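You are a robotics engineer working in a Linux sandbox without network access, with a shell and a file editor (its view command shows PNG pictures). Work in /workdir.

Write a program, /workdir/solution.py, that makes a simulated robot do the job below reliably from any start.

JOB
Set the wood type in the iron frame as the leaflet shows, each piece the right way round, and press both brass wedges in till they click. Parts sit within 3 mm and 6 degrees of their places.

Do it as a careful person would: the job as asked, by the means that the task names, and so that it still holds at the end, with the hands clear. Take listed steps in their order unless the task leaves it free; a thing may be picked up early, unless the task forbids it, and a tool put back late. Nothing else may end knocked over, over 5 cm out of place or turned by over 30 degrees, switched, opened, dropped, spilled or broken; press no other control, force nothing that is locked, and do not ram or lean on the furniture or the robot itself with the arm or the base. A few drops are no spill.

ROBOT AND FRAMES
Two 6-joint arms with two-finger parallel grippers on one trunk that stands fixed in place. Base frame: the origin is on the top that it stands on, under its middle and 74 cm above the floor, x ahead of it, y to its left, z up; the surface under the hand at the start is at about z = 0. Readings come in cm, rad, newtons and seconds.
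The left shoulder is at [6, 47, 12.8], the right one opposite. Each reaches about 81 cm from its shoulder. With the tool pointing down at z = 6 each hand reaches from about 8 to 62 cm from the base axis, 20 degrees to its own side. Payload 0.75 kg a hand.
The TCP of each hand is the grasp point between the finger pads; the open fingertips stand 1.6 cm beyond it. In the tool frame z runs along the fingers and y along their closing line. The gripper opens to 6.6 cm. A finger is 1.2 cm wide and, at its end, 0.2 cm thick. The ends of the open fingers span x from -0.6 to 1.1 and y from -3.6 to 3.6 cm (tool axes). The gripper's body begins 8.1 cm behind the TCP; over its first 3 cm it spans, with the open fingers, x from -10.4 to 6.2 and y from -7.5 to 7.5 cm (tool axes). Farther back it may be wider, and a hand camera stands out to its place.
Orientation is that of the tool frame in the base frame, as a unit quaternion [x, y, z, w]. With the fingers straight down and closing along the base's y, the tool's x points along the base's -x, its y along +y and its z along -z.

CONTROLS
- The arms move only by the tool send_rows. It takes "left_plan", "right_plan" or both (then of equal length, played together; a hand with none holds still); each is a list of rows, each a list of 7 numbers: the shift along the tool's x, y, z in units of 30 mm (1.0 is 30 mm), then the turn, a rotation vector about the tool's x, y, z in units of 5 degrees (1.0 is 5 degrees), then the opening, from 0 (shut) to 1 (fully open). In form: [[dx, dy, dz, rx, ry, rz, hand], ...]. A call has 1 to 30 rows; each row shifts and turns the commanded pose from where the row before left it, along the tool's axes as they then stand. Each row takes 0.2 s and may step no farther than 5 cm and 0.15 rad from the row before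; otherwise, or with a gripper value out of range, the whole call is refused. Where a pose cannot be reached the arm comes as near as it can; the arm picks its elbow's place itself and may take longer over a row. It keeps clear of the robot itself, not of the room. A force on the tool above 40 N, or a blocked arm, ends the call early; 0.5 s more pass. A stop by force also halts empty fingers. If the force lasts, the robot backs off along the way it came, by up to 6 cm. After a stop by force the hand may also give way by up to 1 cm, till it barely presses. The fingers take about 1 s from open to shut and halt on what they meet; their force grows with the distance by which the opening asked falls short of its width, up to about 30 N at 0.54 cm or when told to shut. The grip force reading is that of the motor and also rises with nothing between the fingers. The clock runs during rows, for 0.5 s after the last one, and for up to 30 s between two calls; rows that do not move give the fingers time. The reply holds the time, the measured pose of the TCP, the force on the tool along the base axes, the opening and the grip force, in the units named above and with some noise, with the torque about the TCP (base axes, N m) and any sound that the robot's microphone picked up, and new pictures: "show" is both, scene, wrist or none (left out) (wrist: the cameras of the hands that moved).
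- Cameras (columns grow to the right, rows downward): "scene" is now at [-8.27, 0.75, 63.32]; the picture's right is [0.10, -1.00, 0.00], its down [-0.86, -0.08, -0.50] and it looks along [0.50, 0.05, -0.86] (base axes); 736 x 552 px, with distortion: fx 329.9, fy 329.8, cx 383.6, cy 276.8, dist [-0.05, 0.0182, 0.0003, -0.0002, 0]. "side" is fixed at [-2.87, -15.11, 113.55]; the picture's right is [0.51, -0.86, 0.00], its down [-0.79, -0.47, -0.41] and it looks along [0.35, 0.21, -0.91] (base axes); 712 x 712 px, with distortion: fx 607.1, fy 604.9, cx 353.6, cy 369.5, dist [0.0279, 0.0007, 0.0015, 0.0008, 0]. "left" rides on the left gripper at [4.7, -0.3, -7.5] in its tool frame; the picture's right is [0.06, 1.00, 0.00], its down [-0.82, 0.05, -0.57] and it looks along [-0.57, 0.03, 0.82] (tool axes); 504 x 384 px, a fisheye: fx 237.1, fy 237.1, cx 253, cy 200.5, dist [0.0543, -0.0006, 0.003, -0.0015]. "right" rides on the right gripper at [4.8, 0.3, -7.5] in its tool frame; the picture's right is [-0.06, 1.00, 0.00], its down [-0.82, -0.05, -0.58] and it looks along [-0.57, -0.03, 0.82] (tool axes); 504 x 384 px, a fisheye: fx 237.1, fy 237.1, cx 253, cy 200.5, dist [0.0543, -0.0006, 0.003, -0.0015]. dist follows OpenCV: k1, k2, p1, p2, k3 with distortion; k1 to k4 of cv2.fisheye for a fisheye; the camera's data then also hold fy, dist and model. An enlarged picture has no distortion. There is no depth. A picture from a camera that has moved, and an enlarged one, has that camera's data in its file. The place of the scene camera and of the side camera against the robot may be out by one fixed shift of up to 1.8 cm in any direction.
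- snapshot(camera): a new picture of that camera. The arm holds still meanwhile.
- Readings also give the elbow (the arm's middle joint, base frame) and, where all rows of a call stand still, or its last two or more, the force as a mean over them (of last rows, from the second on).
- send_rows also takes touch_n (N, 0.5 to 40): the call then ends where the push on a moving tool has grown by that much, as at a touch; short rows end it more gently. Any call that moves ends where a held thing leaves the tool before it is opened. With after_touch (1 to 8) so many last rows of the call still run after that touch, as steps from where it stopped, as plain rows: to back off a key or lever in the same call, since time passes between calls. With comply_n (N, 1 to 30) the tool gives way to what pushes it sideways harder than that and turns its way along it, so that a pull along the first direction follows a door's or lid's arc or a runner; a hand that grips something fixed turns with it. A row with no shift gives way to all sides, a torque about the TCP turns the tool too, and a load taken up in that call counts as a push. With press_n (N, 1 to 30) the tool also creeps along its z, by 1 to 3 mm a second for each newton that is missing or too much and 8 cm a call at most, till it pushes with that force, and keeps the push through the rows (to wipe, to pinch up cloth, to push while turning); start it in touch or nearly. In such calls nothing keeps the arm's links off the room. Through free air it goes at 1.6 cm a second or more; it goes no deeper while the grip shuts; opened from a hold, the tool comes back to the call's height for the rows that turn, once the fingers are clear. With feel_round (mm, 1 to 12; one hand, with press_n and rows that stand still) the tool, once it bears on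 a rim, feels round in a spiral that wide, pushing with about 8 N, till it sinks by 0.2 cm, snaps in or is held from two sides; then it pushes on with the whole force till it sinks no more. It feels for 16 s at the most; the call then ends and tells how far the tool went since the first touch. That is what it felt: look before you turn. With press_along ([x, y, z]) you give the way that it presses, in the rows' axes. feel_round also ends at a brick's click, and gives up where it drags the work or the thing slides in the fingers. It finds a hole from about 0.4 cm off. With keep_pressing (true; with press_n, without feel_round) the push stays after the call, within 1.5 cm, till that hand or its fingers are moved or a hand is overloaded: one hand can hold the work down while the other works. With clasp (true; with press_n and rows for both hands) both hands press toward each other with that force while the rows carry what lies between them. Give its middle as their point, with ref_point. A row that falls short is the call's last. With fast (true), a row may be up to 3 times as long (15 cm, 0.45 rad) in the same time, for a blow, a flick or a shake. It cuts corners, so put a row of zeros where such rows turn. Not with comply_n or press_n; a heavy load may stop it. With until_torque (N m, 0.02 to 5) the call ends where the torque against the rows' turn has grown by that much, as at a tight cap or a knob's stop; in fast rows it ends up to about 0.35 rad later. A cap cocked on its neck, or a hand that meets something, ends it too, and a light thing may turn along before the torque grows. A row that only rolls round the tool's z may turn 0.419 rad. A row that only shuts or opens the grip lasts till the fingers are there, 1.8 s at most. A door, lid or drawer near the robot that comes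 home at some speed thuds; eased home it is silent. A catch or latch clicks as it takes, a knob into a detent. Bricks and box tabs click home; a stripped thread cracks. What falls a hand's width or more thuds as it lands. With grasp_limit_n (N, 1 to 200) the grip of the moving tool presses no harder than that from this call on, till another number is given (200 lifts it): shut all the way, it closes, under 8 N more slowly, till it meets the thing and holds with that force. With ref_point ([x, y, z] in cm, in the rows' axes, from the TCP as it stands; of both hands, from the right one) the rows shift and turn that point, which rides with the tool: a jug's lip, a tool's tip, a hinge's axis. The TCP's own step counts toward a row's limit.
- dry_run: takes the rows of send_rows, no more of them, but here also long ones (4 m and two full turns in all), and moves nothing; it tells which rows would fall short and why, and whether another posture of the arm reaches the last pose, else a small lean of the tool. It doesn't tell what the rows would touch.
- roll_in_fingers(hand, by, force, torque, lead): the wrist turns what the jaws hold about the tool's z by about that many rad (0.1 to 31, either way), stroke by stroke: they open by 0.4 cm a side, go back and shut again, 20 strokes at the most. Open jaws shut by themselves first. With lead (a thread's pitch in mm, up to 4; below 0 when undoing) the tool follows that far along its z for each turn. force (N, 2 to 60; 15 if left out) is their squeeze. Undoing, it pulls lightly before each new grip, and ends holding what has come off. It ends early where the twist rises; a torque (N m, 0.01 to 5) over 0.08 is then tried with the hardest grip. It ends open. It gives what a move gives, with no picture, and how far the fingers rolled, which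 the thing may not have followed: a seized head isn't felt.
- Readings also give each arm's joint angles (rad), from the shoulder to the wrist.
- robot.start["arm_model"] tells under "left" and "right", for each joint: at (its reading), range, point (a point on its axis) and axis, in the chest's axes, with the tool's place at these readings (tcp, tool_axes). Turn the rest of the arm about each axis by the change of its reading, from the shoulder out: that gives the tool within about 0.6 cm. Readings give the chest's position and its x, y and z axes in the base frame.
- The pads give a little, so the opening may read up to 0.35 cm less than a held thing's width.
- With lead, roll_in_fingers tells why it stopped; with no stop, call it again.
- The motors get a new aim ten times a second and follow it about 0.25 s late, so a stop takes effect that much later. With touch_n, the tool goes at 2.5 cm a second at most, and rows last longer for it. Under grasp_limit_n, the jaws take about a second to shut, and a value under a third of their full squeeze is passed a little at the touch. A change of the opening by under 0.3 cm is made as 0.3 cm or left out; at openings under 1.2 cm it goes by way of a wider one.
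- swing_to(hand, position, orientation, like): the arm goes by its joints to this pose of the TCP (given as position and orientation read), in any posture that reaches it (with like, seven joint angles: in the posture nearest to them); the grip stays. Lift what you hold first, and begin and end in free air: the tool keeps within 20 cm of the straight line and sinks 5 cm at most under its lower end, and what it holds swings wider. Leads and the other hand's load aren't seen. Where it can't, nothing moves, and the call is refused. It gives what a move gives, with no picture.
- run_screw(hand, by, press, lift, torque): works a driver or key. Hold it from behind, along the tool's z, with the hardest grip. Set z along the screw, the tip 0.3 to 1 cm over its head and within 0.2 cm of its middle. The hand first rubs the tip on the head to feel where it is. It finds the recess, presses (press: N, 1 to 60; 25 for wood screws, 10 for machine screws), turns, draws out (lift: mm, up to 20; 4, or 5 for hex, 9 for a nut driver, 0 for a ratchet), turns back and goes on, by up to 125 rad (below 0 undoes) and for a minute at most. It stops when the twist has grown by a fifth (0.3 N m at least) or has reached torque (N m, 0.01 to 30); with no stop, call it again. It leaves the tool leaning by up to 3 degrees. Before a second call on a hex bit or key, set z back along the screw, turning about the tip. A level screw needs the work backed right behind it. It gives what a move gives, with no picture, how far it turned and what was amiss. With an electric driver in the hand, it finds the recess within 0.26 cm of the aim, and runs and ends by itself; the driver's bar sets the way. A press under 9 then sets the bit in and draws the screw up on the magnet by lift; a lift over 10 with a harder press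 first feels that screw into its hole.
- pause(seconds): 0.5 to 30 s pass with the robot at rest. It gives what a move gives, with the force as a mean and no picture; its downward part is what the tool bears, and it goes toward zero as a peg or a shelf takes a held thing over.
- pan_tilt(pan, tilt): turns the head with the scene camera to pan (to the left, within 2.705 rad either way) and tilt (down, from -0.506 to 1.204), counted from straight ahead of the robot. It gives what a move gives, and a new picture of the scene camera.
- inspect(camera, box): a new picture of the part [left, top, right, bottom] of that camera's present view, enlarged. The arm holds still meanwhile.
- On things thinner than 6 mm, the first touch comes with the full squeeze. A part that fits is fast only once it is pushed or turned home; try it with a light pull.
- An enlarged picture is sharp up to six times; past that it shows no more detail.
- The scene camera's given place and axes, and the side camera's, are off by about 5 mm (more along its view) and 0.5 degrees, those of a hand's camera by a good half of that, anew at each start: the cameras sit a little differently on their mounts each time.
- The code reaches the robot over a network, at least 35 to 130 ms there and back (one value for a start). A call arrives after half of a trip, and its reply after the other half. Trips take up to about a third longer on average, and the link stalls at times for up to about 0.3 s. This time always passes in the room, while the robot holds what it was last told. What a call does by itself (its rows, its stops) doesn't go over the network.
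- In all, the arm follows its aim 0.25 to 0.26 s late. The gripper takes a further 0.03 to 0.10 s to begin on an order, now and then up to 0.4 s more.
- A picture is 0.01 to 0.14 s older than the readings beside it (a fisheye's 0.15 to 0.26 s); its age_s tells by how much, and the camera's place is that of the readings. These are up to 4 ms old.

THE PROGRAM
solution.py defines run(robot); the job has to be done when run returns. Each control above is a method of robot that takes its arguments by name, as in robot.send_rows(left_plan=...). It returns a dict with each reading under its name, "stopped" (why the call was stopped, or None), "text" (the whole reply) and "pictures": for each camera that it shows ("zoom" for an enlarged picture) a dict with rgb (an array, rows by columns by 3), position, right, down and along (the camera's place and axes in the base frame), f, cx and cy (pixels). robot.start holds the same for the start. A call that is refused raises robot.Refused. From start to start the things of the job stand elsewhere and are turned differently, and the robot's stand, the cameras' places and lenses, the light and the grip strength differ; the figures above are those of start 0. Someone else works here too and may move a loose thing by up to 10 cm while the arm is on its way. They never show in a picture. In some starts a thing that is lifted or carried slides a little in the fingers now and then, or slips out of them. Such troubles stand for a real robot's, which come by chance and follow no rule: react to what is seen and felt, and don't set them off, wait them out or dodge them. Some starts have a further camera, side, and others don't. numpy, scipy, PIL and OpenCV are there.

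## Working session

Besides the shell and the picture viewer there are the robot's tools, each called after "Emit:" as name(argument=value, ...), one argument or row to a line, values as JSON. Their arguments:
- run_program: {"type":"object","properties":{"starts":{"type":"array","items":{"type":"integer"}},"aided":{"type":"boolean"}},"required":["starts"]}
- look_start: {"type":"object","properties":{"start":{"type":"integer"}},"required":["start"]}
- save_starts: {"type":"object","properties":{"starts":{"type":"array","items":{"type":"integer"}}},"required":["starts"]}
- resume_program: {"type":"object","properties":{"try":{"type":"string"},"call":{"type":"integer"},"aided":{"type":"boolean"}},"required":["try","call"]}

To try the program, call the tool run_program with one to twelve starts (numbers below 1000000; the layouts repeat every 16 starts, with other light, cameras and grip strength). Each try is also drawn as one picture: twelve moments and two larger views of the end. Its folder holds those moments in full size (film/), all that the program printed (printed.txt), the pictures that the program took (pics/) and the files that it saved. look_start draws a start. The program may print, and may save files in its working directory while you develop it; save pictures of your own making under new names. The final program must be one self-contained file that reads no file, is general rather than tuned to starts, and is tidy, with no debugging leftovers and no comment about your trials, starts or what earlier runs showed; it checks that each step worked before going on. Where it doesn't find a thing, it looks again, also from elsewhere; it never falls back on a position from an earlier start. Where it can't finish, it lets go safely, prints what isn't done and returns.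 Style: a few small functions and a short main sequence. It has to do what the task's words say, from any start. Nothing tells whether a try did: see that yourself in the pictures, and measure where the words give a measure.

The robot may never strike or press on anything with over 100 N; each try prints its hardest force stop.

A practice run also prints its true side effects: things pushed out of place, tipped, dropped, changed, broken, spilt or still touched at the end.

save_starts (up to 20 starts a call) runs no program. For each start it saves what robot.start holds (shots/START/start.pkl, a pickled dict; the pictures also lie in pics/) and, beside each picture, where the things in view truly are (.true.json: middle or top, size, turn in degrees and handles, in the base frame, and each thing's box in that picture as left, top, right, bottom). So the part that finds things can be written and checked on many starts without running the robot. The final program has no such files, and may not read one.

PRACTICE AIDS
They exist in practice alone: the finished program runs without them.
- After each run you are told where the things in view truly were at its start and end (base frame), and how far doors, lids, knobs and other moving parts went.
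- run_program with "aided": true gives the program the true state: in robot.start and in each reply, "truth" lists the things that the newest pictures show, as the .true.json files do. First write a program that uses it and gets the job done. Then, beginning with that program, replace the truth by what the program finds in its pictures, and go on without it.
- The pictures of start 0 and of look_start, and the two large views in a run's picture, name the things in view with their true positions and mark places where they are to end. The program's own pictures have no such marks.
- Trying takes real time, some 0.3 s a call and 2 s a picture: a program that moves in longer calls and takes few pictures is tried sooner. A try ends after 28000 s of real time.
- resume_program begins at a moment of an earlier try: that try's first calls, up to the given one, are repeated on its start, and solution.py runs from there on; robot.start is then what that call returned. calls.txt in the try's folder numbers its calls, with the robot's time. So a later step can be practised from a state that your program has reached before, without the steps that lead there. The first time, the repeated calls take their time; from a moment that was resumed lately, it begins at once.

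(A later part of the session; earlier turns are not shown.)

```bash
cd /workdir && cat src/g_planning.py && sed -n 190,270p src/f_bench.py
```

```text
# ---------------------------------------------------------------- choosing grips and routes

CARRY_HEIGHT, HANDOVER_HEIGHT = 7.0, 16.0  # of the fingertips over the table
MOST_MOVES = 12  # of one piece
RELAY_COST = 2.8  # of an extra move, on the scale of `strain`
HALF_TURN, BACK = flat(0, 0, 0, np.pi), pose((0, 0, -5))
Move = namedtuple('Move', 'cost arm grip opening target finish')


def grip_pose(point, closing, approach):
    return pose(point, np.column_stack([np.cross(closing, approach), closing, approach]))


def grip_width(piece, grip):
    return np.abs(grip[:3, 1]) @ piece.size


def lean_of(T):
    return math.acos(np.clip(-T[2, 2], -1, 1))


def plumb(T):
    """The hand's pose T turned about its closing line till the fingers point down."""
    return grip_pose(T[:3, 3], unit(T[:3, 1] * (1, 1, 0)), (0, 0, -1))


def carry_height(piece):
    return CARRY_HEIGHT + 2 * bool(piece and piece.long)


def carried(T, piece=None):
    return raised(T, max(2.0, carry_height(piece) - T[2, 3]))


def setting_grips(piece):
    """The hand's poses, in the piece's axes, that leave room to set the piece in the frame."""
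    if piece.kind == 'wedge':
        for side, lean in product((1, -1), np.radians([0, 20, -20, 40, -40, 45, -45])):
            grip = grip_pose((0, 0, 0.3), (side, 0, 0), rot('x', lean) @ (0, 0, -1))
            if grip[2, 0] > -0.4:
                yield grip
        return
    height = dict(stick=0.55, strip=1.3, block=1.15)[piece.kind] - piece.size[2] / 2
    places = (0, 3, -3) if piece.long else (0,)
    for side, lean, x in product((1, -1), np.radians([0, 11, -11, 22, -22, 33, -33]), places):
        yield grip_pose((x, 0, height + 0.5 * abs(math.sin(lean))), (0, side, 0), rot('y', lean) @ (0, 0, -1))


def loose_grips(piece):
    """The hand's poses, in the piece's axes, for moving the piece on the table or rolling it onto another face."""
    for axis, side, quarter, lean in product(range(3), (1, -1), range(4), (0, 19, 38, 52, 71)):
        approach = rot('xyz'[axis], np.radians(90 * quarter + lean)) @ np.eye(3)[axis - 1]
        for x in (0, 3, -3, 6, -6) if piece.long else (0,):
            if piece.size[axis] < 5.5:
                yield grip_pose((x, 0, 0) + 0.3 * approach, side * np.eye(3)[axis], approach)


def strain(arm, T):
    """A cost for leaning the hand and stretching the arm."""
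    return 2 * lean_of(T) + 12 * max(0, 1.2 - arm.joints_for(T)[2]) ** 2


def wariness(piece, arm, grip):
    """A cost for an arm, and more so for a grip, that has failed with the piece before."""
    return sum(0.5 + np.allclose(move.grip, grip) for move in piece.failed if move.arm is arm)


def points_down(T):
    return abs(T[2, 1]) < 0.45 and lean_of(T) < 0.95


def clears_table(T):
    return points_down(T) and apply(T, hand_points(FULL_WIDTH)[1])[:, 2].min() > 0.9


def room_for(bench, arm, T, opening, obstacles, gap=0.12):
    """Whether the hand can come down to pose T with this opening."""
    stops = map(arm.joints_for, (T, raised(T, 1.5), carried(T)))
    return points_down(T) and all(arm.may_aim_at(q) and bench.allows(arm, q, opening, obstacles, gap) for q in stops)


def opening_for(bench, arm, T, width, obstacles):
    """The widest useful opening with which the hand can come down to T, if any."""
    for spare in (1.6, 1.0, 0.6):
        if room_for(bench, arm, T, min(FULL_WIDTH, width + spare), obstacles):
            return min(FULL_WIDTH, width + spare)
    return None


def ways_in(bench, piece, obstacles):
    """All the ways in which a hand can set the piece, as moves that are yet to be given an opening."""
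    for arm, grip, turn in product(bench.arms, setting_grips(piece), [np.eye(4), HALF_TURN][:1 + piece.symmetric]):
        seat = bench.frame @ piece.seat @ turn
        joints = arm.joints_for(seat @ grip)
        spare = abs(joints[5]) < 2.8 and joints[2] > 0.62
        if spare and room_for(bench, arm, seat @ grip, grip_width(piece, grip) + 0.4, obstacles, gap=-0.1):
            yield Move(strain(arm, seat @ grip) + 0.2 * abs(grip[0, 3]), arm, grip, None, seat, insert)


def side_grips(bench, arm, piece, T, rest, obstacles):
    """Grips that suit a piece on a given face, and keep the hand on its own side when the piece is at pose T."""
    points, side = np.vstack(hand_points(FULL_WIDTH)), np.sign(arm.shoulder[1])
    for grip in loose_grips(piece):
        if lean_of(pose(turn=rest) @ grip) < 0.7 and (side * apply(T @ grip, points)[:, 1]).min() > 2.5:
            if all(bench.allows(arm, arm.joints_for(T @ P), FULL_WIDTH, obstacles) for P in (grip, grip @ BACK)):
                yield grip


def ways_to_roll(bench, piece, obstacles):
    """The ways to roll a long piece a quarter turn nearer to upright: each hand turns it by half of that."""
    now = levelled(piece, piece.pose)[:3, :3]
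    for rest, way, x, arm in product([UPRIGHT] if quarter_turns(now) == 1 else ON_SIDE, (1, -1), (22, 28), bench.arms):
        along, up, taker = (way, 0, 0), unit(now[2] + rest[2]), bench.other(arm)
        T = pose((x, 0, HANDOVER_HEIGHT), np.array([np.cross(along, up), along, up]))
        takes = list(side_grips(bench, taker, piece, T, rest, obstacles))
        for grip, take in product(side_grips(bench, arm, piece, T, now, obstacles), takes):
            yield Move(strain(arm, T @ grip) + strain(taker, T @ take), arm, grip, None, T, partial(hand_over, take))


def direct_move(bench, piece, at, ways, obstacles):
    """The best of some ways, sorted by cost, that can begin with the piece at pose `at`, if any."""
    moves = []
    for way in ways:
        if moves and way.cost > min(move.cost for move in moves):
            break
        arm, T, width = way.arm, at @ way.grip, grip_width(piece, way.grip)
        opening = opening_for(bench, arm, T, width, obstacles)
        if opening:
            roll = abs(arm.joints_for(T)[5] - arm.joints_for(way.target @ way.grip)[5])
            cost = way.cost + 0.3 * strain(arm, T) + 0.05 * roll + 0.5 * (width + 1.6 - opening)
            moves.append(way._replace(cost=cost, opening=opening))
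    return min(moves, key=lambda move: move.cost, default=None)


def free_poses(bench, piece, rest, obstacles):
    """Poses on a given face on the open table; first those with ample room, and of these those near the frame."""
    for room, spots in ((2.5, product(range(14, 45, 5), range(-44, 45, 4))),
                        (1.2, product(range(12, 50, 4), range(-63, 64, 3)))):
        halo = np.vstack([piece.hull + shift for shift in np.r_[np.eye(3), -np.eye(3)] * room])
        spots = sorted(spots, key=lambda spot: (np.hypot(*spot) < 17, np.hypot(*(spot - bench.frame[:2, 3] + (6, 0)))))
        for (x, y), yaw in product(spots, np.radians([0, 90, 180, 270, 45, 135, 225, 315])):
            T = resting(piece, rest, x, y, yaw)
            points = apply(T, halo) * (1, 1, 0) + (0, 0, 1)
            if off_the_robot(points) and bench.in_the_open(points) and bench.clearance(points, obstacles) > 0.3:
                yield T


def quarter_turns(T):
    return int(round(1 - T[2, 2]))


def holds_on(bench, piece, at, grips, obstacles):
    """(cost, arm, grip, opening) for those grips with which a hand can take the piece at pose `at`."""
    for arm, grip in product(bench.arms, grips):
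        opening = opening_for(bench, arm, at @ grip, grip_width(piece, grip), obstacles)
        if opening:
            cost = strain(arm, at @ grip) + 0.2 * abs(grip[0, 3]) + wariness(piece, arm, grip)
            yield cost - 0.5 * (opening - grip_width(piece, grip)), arm, grip, opening


def relay_move(bench, piece, ways, obstacles):
    """The best move to a free spot from which the piece can go on in one of some ways.

    Failing that, one that turns it nearer to upright, or else one that brings it to where it can be so turned."""
    holds = sorted(holds_on(bench, piece, piece.pose, loose_grips(piece), obstacles), key=lambda hold: hold[0])
    now = levelled(piece, piece.pose)[:3, :3]
    better = [] if piece.long else ([], [UPRIGHT], ON_FLANK * (piece.kind == 'block') + ON_SIDE)[quarter_turns(now)]
    righting = [grip for grip in loose_grips(piece)
                if any(clears_table(resting(piece, rest, 0, 0, 0) @ grip) for rest in better)]
    for rest, grips in [(rest, []) for rest in [now] + better] + [(now, righting)]:
        moves = []
        for T in islice(free_poses(bench, piece, rest, obstacles), 800):
            onward = direct_move(bench, piece, T, ways, obstacles)
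            if onward or rest is not now or any(holds_on(bench, piece, T, grips, obstacles)):
                for cost, arm, grip, opening in holds:
                    if room_for(bench, arm, T @ grip, grip_width(piece, grip) + 1.0, obstacles):
                        cost += strain(arm, T @ grip) + (onward.cost if onward else 5) + 0.01 * len(moves)
                        moves.append(Move(cost, arm, grip, opening, T, put_down))
                        break
            if len(moves) > 25:
                break
        if moves:
            return min(moves, key=lambda move: move.cost)
    return None


def next_move(bench, piece, aside):
    """By way of the table if asked, if the piece lies askew, or if going straight on strains the arm much more."""
    obstacles = bench.obstacles(but=piece)
    ways = (ways_to_roll if piece.long and quarter_turns(piece.pose) else ways_in)(bench, piece, obstacles)
    ways = [way._replace(cost=way.cost + wariness(piece, way.arm, way.grip)) for way in ways]
    ways.sort(key=lambda way: way.cost)
    move = None if aside else direct_move(bench, piece, piece.pose, ways, obstacles)
    if move is None or not lies_flat(piece, piece.pose):
        move = relay_move(bench, piece, ways, obstacles) or move
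    elif move.cost > RELAY_COST and piece.moves < 2:
        relay = relay_move(bench, piece, ways, obstacles)
        move = relay if relay and relay.cost + RELAY_COST < move.cost else move
    if move is None:
        raise Trouble(f'no hand can get at the {piece.name}')
    return move


def route(bench, arm, end):
    """Joints along a free way to the joints `end`, if there is one."""
    start, obstacles = arm.aim, bench.obstacles(but=arm.held)
    load = apply(arm.hold, arm.held.hull) if arm.held else None
    opening = arm.width if arm.held else max(arm.width, arm.opening)

    def lifted(q, by):
        return np.r_[arm.joints_for(raised(arm.hand(q), by))[:5], q[5]]

    def over(x, y, z, q):
        return np.r_[arm.joints_for(pose((x, y, z), DOWN))[:5], q[5]]

    def length(stops):
        return sum(len(arm.line(a, b, 4)) + 3 for a, b in zip([start] + stops, stops + [end]))

    def detours():
        yield []
        yield from ([lifted(start, by), lifted(end, by)] for by in (2, 5))
        spots = list(product((20, 28, 36), np.sign(arm.shoulder[1]) * np.arange(0, 51, 10), (9, 15)))
        yield from sorted(([over(*spot, (start + end) / 2)] for spot in spots), key=length)
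        yield from sorted(([over(*spot, start), over(*spot, end)] for spot in spots), key=length)

    near = 0.05 + np.array([0.5 * (arm.hand(q)[2, 3] > CARRY_HEIGHT - 0.5) for q in (start, end)]).min()
    for stops in detours():
        path = [q for a, b in zip([start] + stops, stops + [end]) for q in arm.line(a, b, 3)]
        inner = [q for q in path if min(np.abs(q - start).max(), np.abs(q - end).max()) > 0.04]
        if all(bench.allows(arm, q, opening, obstacles, near, load) for q in inner):
            trace('route', arm.side, len(stops), len(path))  #D
            return path
    return None
        """The lowest and the highest pose in which a piece that looks level at T in a chart could be at rest."""
        heights, sight = resting(piece, T[:3, :3], 0, 0, 0)[2, 3] + np.arange(0, 4.6, 0.25), chart.eye - T[:3, 3]
        known = self.known(but=piece)
        poses = [settled(piece, pose(sight * (z - T[2, 3]) / sight[2]) @ T, known) for z in heights]
        misses = np.abs([P[2, 3] - z for P, z in zip(poses, heights)])
        low, high = (poses[k] for k in np.flatnonzero(misses < misses.min() + 0.13)[[0, -1]])
        for P in [low, high][:1 + (high[2, 3] > low[2, 3] + 0.3)]:
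            for _ in range(2 * (piece.long and not lies_flat(piece, P))):  # a slope looks like a turn
                P = chart.match(piece.shape, [swivelled(P, turn) for turn in np.arange(-0.2, 0.21, 0.025)])[2]
                P = settled(piece, levelled(piece, P), known)
            yield P

    def obstacles(self, but=None):
        """The frame's bars and the pieces as boxes: the inverse of each pose, and half of each size."""
        boxes = [(self.frame @ pose((low + high) / 2), (high - low) / 2) for low, high in FRAME_BOXES]
        boxes += [(p.pose, p.size / 2) for p in self.pieces if p.pose is not None and p is not but]
        return np.array([inv(T) for T, _ in boxes]), np.array([half for _, half in boxes])

    def clearance(self, points, obstacles):
        """The least distance of points from the table and the boxes on it."""
        low = points[points[:, 2] < 8]
        if not len(low):
            return 3.0
        inverses, halves = obstacles
        return min(low[:, 2].min(), (np.abs(apply_all(inverses, low)) - halves[:, None]).max(-1).min())

    def in_the_open(self, points):
        """Whether points keep off the cards, the clutter and the sides of the table."""
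        cells = np.clip((points[:, :2] - MAP_LOW) * MAP_SCALE, 0, np.array(self.heights.shape[::-1]) - 1).astype(int)
        (_, y, z), heights = points.T, self.heights[cells[:, 1], cells[:, 0]]
        return not (((heights > 0) & (z < heights + 0.5)) | (y < self.mat[0][1]) | (y > self.mat[1][1] + 5)).any()

    def allows(self, arm, q, opening, obstacles, finger_gap=0.12, load=None):
        """Whether the arm may stand at these joints; `load` holds points of a carried piece, in the hand's axes."""
        if not (arm.reaches(q) and arm.clears_itself(q, opening)):
            return False
        T = arm.hand(q)
        fingers, body = (apply(T, points) for points in hand_points(round(opening, 1)))
        if load is not None:
            fingers = np.vstack([fingers, apply(T, load)])
        forearm = np.linspace(apply(T, (0, 0, -HAND)), arm.elbow(q), 6)
        points = np.vstack([fingers, body, forearm - (0, 0, 4)])
        return (np.hypot(*forearm[:, :2].T).min() > 9 and off_the_robot(apply(inv(arm.base), points))
                and self.in_the_open(points) and self.clearance(fingers, obstacles) > finger_gap
                and self.clearance(body, obstacles) > 0.8)
```

```bash
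cd /workdir && cat src/d_arm.py
```

```text
# ---------------------------------------------------------------- one arm

UPPER_ARM, FOREARM, HAND, BEND = math.hypot(5.955, 30), 30.0, 19.97, math.atan2(5.955, 30)
LOWEST = np.array([-2.0, -1.7, 0.45, -2.0, 0.3, -2.95])
HIGHEST = np.array([2.0, 1.15, 2.9, 2.0, 2.12, 2.95])
SLACK = np.array([4.5, 1.5, 2.5, 2.5, 2.5, 4]) / 1000  # a joint sticks, and is left alone, within this of its aim
ERROR_SPREAD = np.r_[[0.05] * 6, [1.0] * 3, [0.015] * 3, [0.1] * 3, [0.004] * 3]
BASE_RADIUS, BASE_BELOW_SHOULDER, UPPER_ARM_RADIUS = 11.0, 3.8, 4.9
DOWN = np.diag([-1.0, 1, -1])


class Trouble(Exception):
    """A step did not work out; it may be tried again."""


class Arm:
    """An arm with soft joints. Poses are those of the hand's axes, as they truly stand in the room.

    `errors` holds the joints' offsets, the base's shift and the hand's, as learnt from views of the frame.
    The arm is `adrift` once it has kept missing its aim, so that its command and `bias` can't be trusted.
    `barred` holds the aims that the robot would not go to."""

    def __init__(self, robot, side):
        self.robot, self.side = robot, side
        self.shoulder = np.array([6, 47 if side == 'left' else -47, 12.8])
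        self.sightings, self.calibrated, self.bias, self.click = [], False, np.zeros((6, 2)), False
        self.set_errors(np.zeros(18))
        self.take(robot.start)
        self.given_mount = inv(self.read_pose) @ View(robot.start['pictures'][side]).pose
        self.mount = inv(TIP) @ self.given_mount
        self.opening, self.parked = FULL_WIDTH, False
        self.held, self.hold, self.first_hold = None, None, None
        self.command, self.aim, self.way, self.driven = None, self.joints, np.ones(6), np.zeros(6, bool)
        self.expected, self.adrift, self.barred = self.joints, False, []

    def take(self, reply):
        turn = Rotation.from_quat(reply[self.side + '_orientation']).as_matrix()
        self.read_pose = pose(reply[self.side + '_position'], turn)
        self.joints = self.solve(self.read_pose)
        self.width, self.force = reply[self.side + '_width'], np.array(reply[self.side + '_force'])
        self.click |= any(sound in (reply.get('heard') or '') for sound in ('snap', 'click'))
        return reply

    def tool(self, q):
        """The TCP's pose as the motors would read it."""
        waist = rot('z', q[0])
        forearm = waist @ rot('y', q[1] + q[2])
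        turn = forearm @ rot('z', q[3]) @ rot('y', q[4]) @ rot('z', q[5])
        return pose(self.elbow(q) + FOREARM * forearm[:, 2] + HAND * turn[:, 2], turn)

    def elbow(self, q):
        out, up = math.sin(q[1] + BEND), math.cos(q[1] + BEND)
        return self.shoulder + UPPER_ARM * np.array([out * math.cos(q[0]), out * math.sin(q[0]), up])

    def solve(self, T):
        """The joints, elbow up, that `tool` turns into T; stretched out where T is too far."""
        x, y, z = T[:3, 3] - HAND * T[:3, 2] - self.shoulder
        cosine = (x * x + y * y + z * z - UPPER_ARM ** 2 - FOREARM ** 2) / (2 * UPPER_ARM * FOREARM)
        bend = math.acos(min(1, max(-1, cosine)))
        lift = math.atan2(math.hypot(x, y), z) - math.atan2(FOREARM * math.sin(bend), UPPER_ARM + FOREARM * cosine)
        M = (rot('z', math.atan2(y, x)) @ rot('y', lift + bend)).T @ T[:3, :3]
        return np.array([math.atan2(y, x), lift - BEND, bend + BEND, math.atan2(M[1, 2], M[0, 2]),
                         math.acos(min(1, max(-1, M[2, 2]))), math.atan2(M[2, 1], -M[2, 0])])

    def set_errors(self, errors):
        self.errors, self.base, self.tip = errors, twist(errors[6:12]), TIP @ twist(errors[12:])

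    def hand(self, q):
        return self.base @ self.tool(q + self.errors[:6]) @ self.tip

    def joints_for(self, T):
        return self.solve(inv(self.base) @ T @ inv(self.tip)) - self.errors[:6]

    def reaches(self, q):
        return bool(((q > LOWEST) & (q < HIGHEST)).all())

    def clears_itself(self, q, opening):
        """Whether the hand, as the motors would read it, keeps as far off the base and the upper arm as it must."""
        points = apply(self.tool(q) @ TIP, np.vstack(hand_points(round(opening, 1)))) - self.shoulder
        upper_arm = unit(self.elbow(q) - self.shoulder)
        off_arm = np.linalg.norm(points - np.maximum(points @ upper_arm, 0)[:, None] * upper_arm, axis=1)
        in_base = (np.hypot(points[:, 0] - 0.5, points[:, 1]) < BASE_RADIUS) & (points[:, 2] < -BASE_BELOW_SHOULDER)
        return off_arm.min() > UPPER_ARM_RADIUS and not in_base.any()

    def may_aim_at(self, q):
        return self.reaches(q) and all(np.abs(q - aim)[:5].max() > 0.1 for aim in self.barred)

    @property
    def pose(self):
        return self.hand(self.joints)

    def line(self, start, end, step):
        """Joints along a straight, eased move, at most `step` cm apart."""
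        A, B = self.tool(start), self.tool(end)
        turned = np.abs(end - start)
        length = max(np.linalg.norm(B[:3, 3] - A[:3, 3]) / step, (turned[0] + turned[3:].sum()) / min(0.09, step / 15))
        path = []
        for t in (1 - np.cos(np.linspace(0, np.pi, 2 + int(1.6 * length))[1:])) / 2:
            T = A + (B - A) * t
            T[:3, 2] = unit(T[:3, 2])
            path.append(np.r_[self.solve(T)[:5], start[5] + (end[5] - start[5]) * t])
        return path

    def lag(self, q):
        """How far each joint rests from its command after moving the way it last did."""
        forearm = math.sin(q[1] + q[2])
        load = (UPPER_ARM * math.sin(q[1] + BEND) + 18 * forearm) / 40
        sag = np.array([0, 2 + 17 * load, 10 * forearm, 0, 0, 0])
        friction = np.array([2.8, 3.5 + 12 * abs(load), 2 + 7.5 * abs(forearm), 3.7, 3.7, 3.7])
        return (sag - self.way * friction) / 1000 + self.bias[range(6), (self.way > 0).astype(int)]

    def steer(self, path, wrist_only):
        """Commands that make the joints follow a path; the wrist makes up for large joints that stay stuck."""
        stuck = ((np.abs(np.array(path) - self.joints).max(0) < SLACK) | wrist_only) & (np.arange(6) < 3)
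        commands, command, at = [], self.command, self.joints
        self.driven = np.zeros(6, bool)
        for q in path:
            wanted, q = self.hand(q)[:2, 3], np.where(stuck, self.joints, q)
            got = self.hand(q)[:2, 3]
            J = np.column_stack([self.hand(q + d)[:2, 3] - got for d in 1e-4 * np.eye(6)[3:5]]) / 1e-4
            q[3:5] += np.linalg.solve(J.T @ J + 10 * np.eye(2), J.T @ (wanted - got))
            moves = (np.abs(q - at) > SLACK) | (self.driven & ((q - at) * self.way > 0))
            self.way, at = np.where(moves, np.sign(q - at), self.way), np.where(moves, q, at)
            self.driven |= moves
            command = np.where(self.driven, at - self.lag(at), command)
            commands.append(command)
        self.expected = at
        return commands

    def rows(self, start, end):
        """The row that takes the command from some joints to others, or several if one would be too long."""
        step = untwist(inv(self.tool(start)) @ self.tool(end))
        if np.linalg.norm(step[:3]) > 4.8 or np.linalg.norm(step[3:]) > 0.145:
            return self.rows(start, (start + end) / 2) + self.rows((start + end) / 2, end)
        return [[*step[:3] / 3, *step[3:] / np.radians(5), self.opening / FULL_WIDTH]]

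    def follow(self, path, wrist_only=False, **options):
        """Send the rows for a path of joints, and return the last reply."""
        if self.command is None:
            self.anchor()
        commands = [self.command] + self.steer(path, wrist_only)
        rows = [row for start, end in zip(commands, commands[1:]) for row in self.rows(start, end)]
        self.command, self.aim, self.parked = commands[-1], path[-1], False
        for first in range(0, len(rows), 30):
            reply = self.send(rows[first:first + 30], **options)
        return reply

    def send(self, rows, **options):
        try:
            reply = self.take(self.robot.send_rows(**{self.side + '_plan': rows}, show='none', **options))
        except self.robot.Refused as refusal:
            reply = {'stopped': refusal, 'text': ''}
        if 'out of reach' in reply['text'] or "robot's body" in reply['text']:
            self.barred.append(self.aim)
        if reply['stopped'] or 'out of reach' in reply['text']:
            self.start_afresh()
            raise Trouble(f"the {self.side} arm was stopped: {reply['stopped'] or 'out of reach'}")
        return reply

    def start_afresh(self):
        """Go on from where the arm is, not from where it was sent."""
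        self.command, self.aim = None, self.joints

    def anchor(self):
        """Rows count from the commanded pose, so give the arm a command that is known."""
        self.command = self.joints - self.lag(self.joints)
        T = self.tool(self.command)
        try:
            self.take(self.robot.swing_to(hand=self.side, position=list(T[:3, 3]),
                                          orientation=list(Rotation.from_matrix(T[:3, :3]).as_quat())))
        except self.robot.Refused:
            self.command, self.adrift = self.joints, True

    def glide(self, *poses, step=0.6, **options):
        """Go straight through poses, whatever is touched on the way."""
        path = [self.aim]
        for q in map(self.joints_for, poses):
            q[5] = path[-1][5] + wrap(q[5] - path[-1][5])
            path += self.line(path[-1], q, step)
        return self.follow(path[1:], **options)

    def settle(self):
        """In free air, correct till the hand is where it was sent; small misses are left to the wrist."""
        for _ in range(4):
            missed = np.where(self.driven, self.joints - self.expected, 0)
            side = range(6), (self.way > 0).astype(int)
            self.bias[side] = np.clip(self.bias[side] + 0.5 * missed, -0.008, 0.008)
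            self.driven[:] = False
            trace('settle', self.side, self.miss(), missed * 1000)  #D
            aside, high = np.linalg.norm(self.miss()[:2]), abs(self.miss()[2])
            if aside < 0.1 and high < 0.22:
                return
            self.follow([self.aim] * 2, wrist_only=aside < 0.3 and high < 0.22)
        self.adrift |= np.abs(missed).max() > 0.015
        trace('adrift', self.adrift)  #D

    def miss(self):
        """How far the fingertips are from where they were sent."""
        return self.pose[:3, 3] - self.hand(self.aim)[:3, 3]

    def set_fingers(self, opening):
        self.opening = float(np.clip(opening, 0, FULL_WIDTH))
        return self.send([[0] * 6 + [self.opening / FULL_WIDTH]] * 3)

    def look(self, box=None):
        """A view from the hand; it also holds the joints from which it was taken, and what the fingers may hide."""
        reply = self.robot.inspect(camera=self.side, box=box) if box else self.robot.snapshot(camera=self.side)
        view = View(reply['pictures']['zoom' if box else self.side])
        view.joints = self.solve(view.pose @ inv(self.given_mount))
        view.fingers = [(finger_cover(round(self.width, 1)), inv(self.mount))]
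        return view

    def camera(self, view):
        return self.hand(view.joints) @ self.mount

    def note(self, joints, fit):
        """Keep a sighting of the frame: the joints, the hand's pose in the frame's axes, and how far to trust it."""
        seen = inv(fit.pose) @ inv(self.mount)
        lever = np.kron(np.eye(2), seen[:3, :3])
        lever[:3, 3:] = np.cross(seen[:3, 3], seen[:3, :3].T).T
        spread = np.linalg.inv(0.3 * fit.information + 1e-3 * np.eye(6))
        spread += lever @ np.diag([0.05] * 3 + [0.003] * 3) ** 2 @ lever.T
        self.sightings.append((joints, seen, np.linalg.inv(np.linalg.cholesky(spread))))

    def learn(self, frame):
        """Fit `errors` to all sightings of the frame."""
        def misfit(errors):
            self.set_errors(errors)
            return np.concatenate([weights @ untwist(seen @ inv(self.hand(q)) @ frame)
                                   for q, seen, weights in self.sightings] + [errors / ERROR_SPREAD])

        best = least_squares(misfit, self.errors, loss='soft_l1', f_scale=2, x_scale=ERROR_SPREAD, max_nfev=8)
        self.set_errors(best.x)
```

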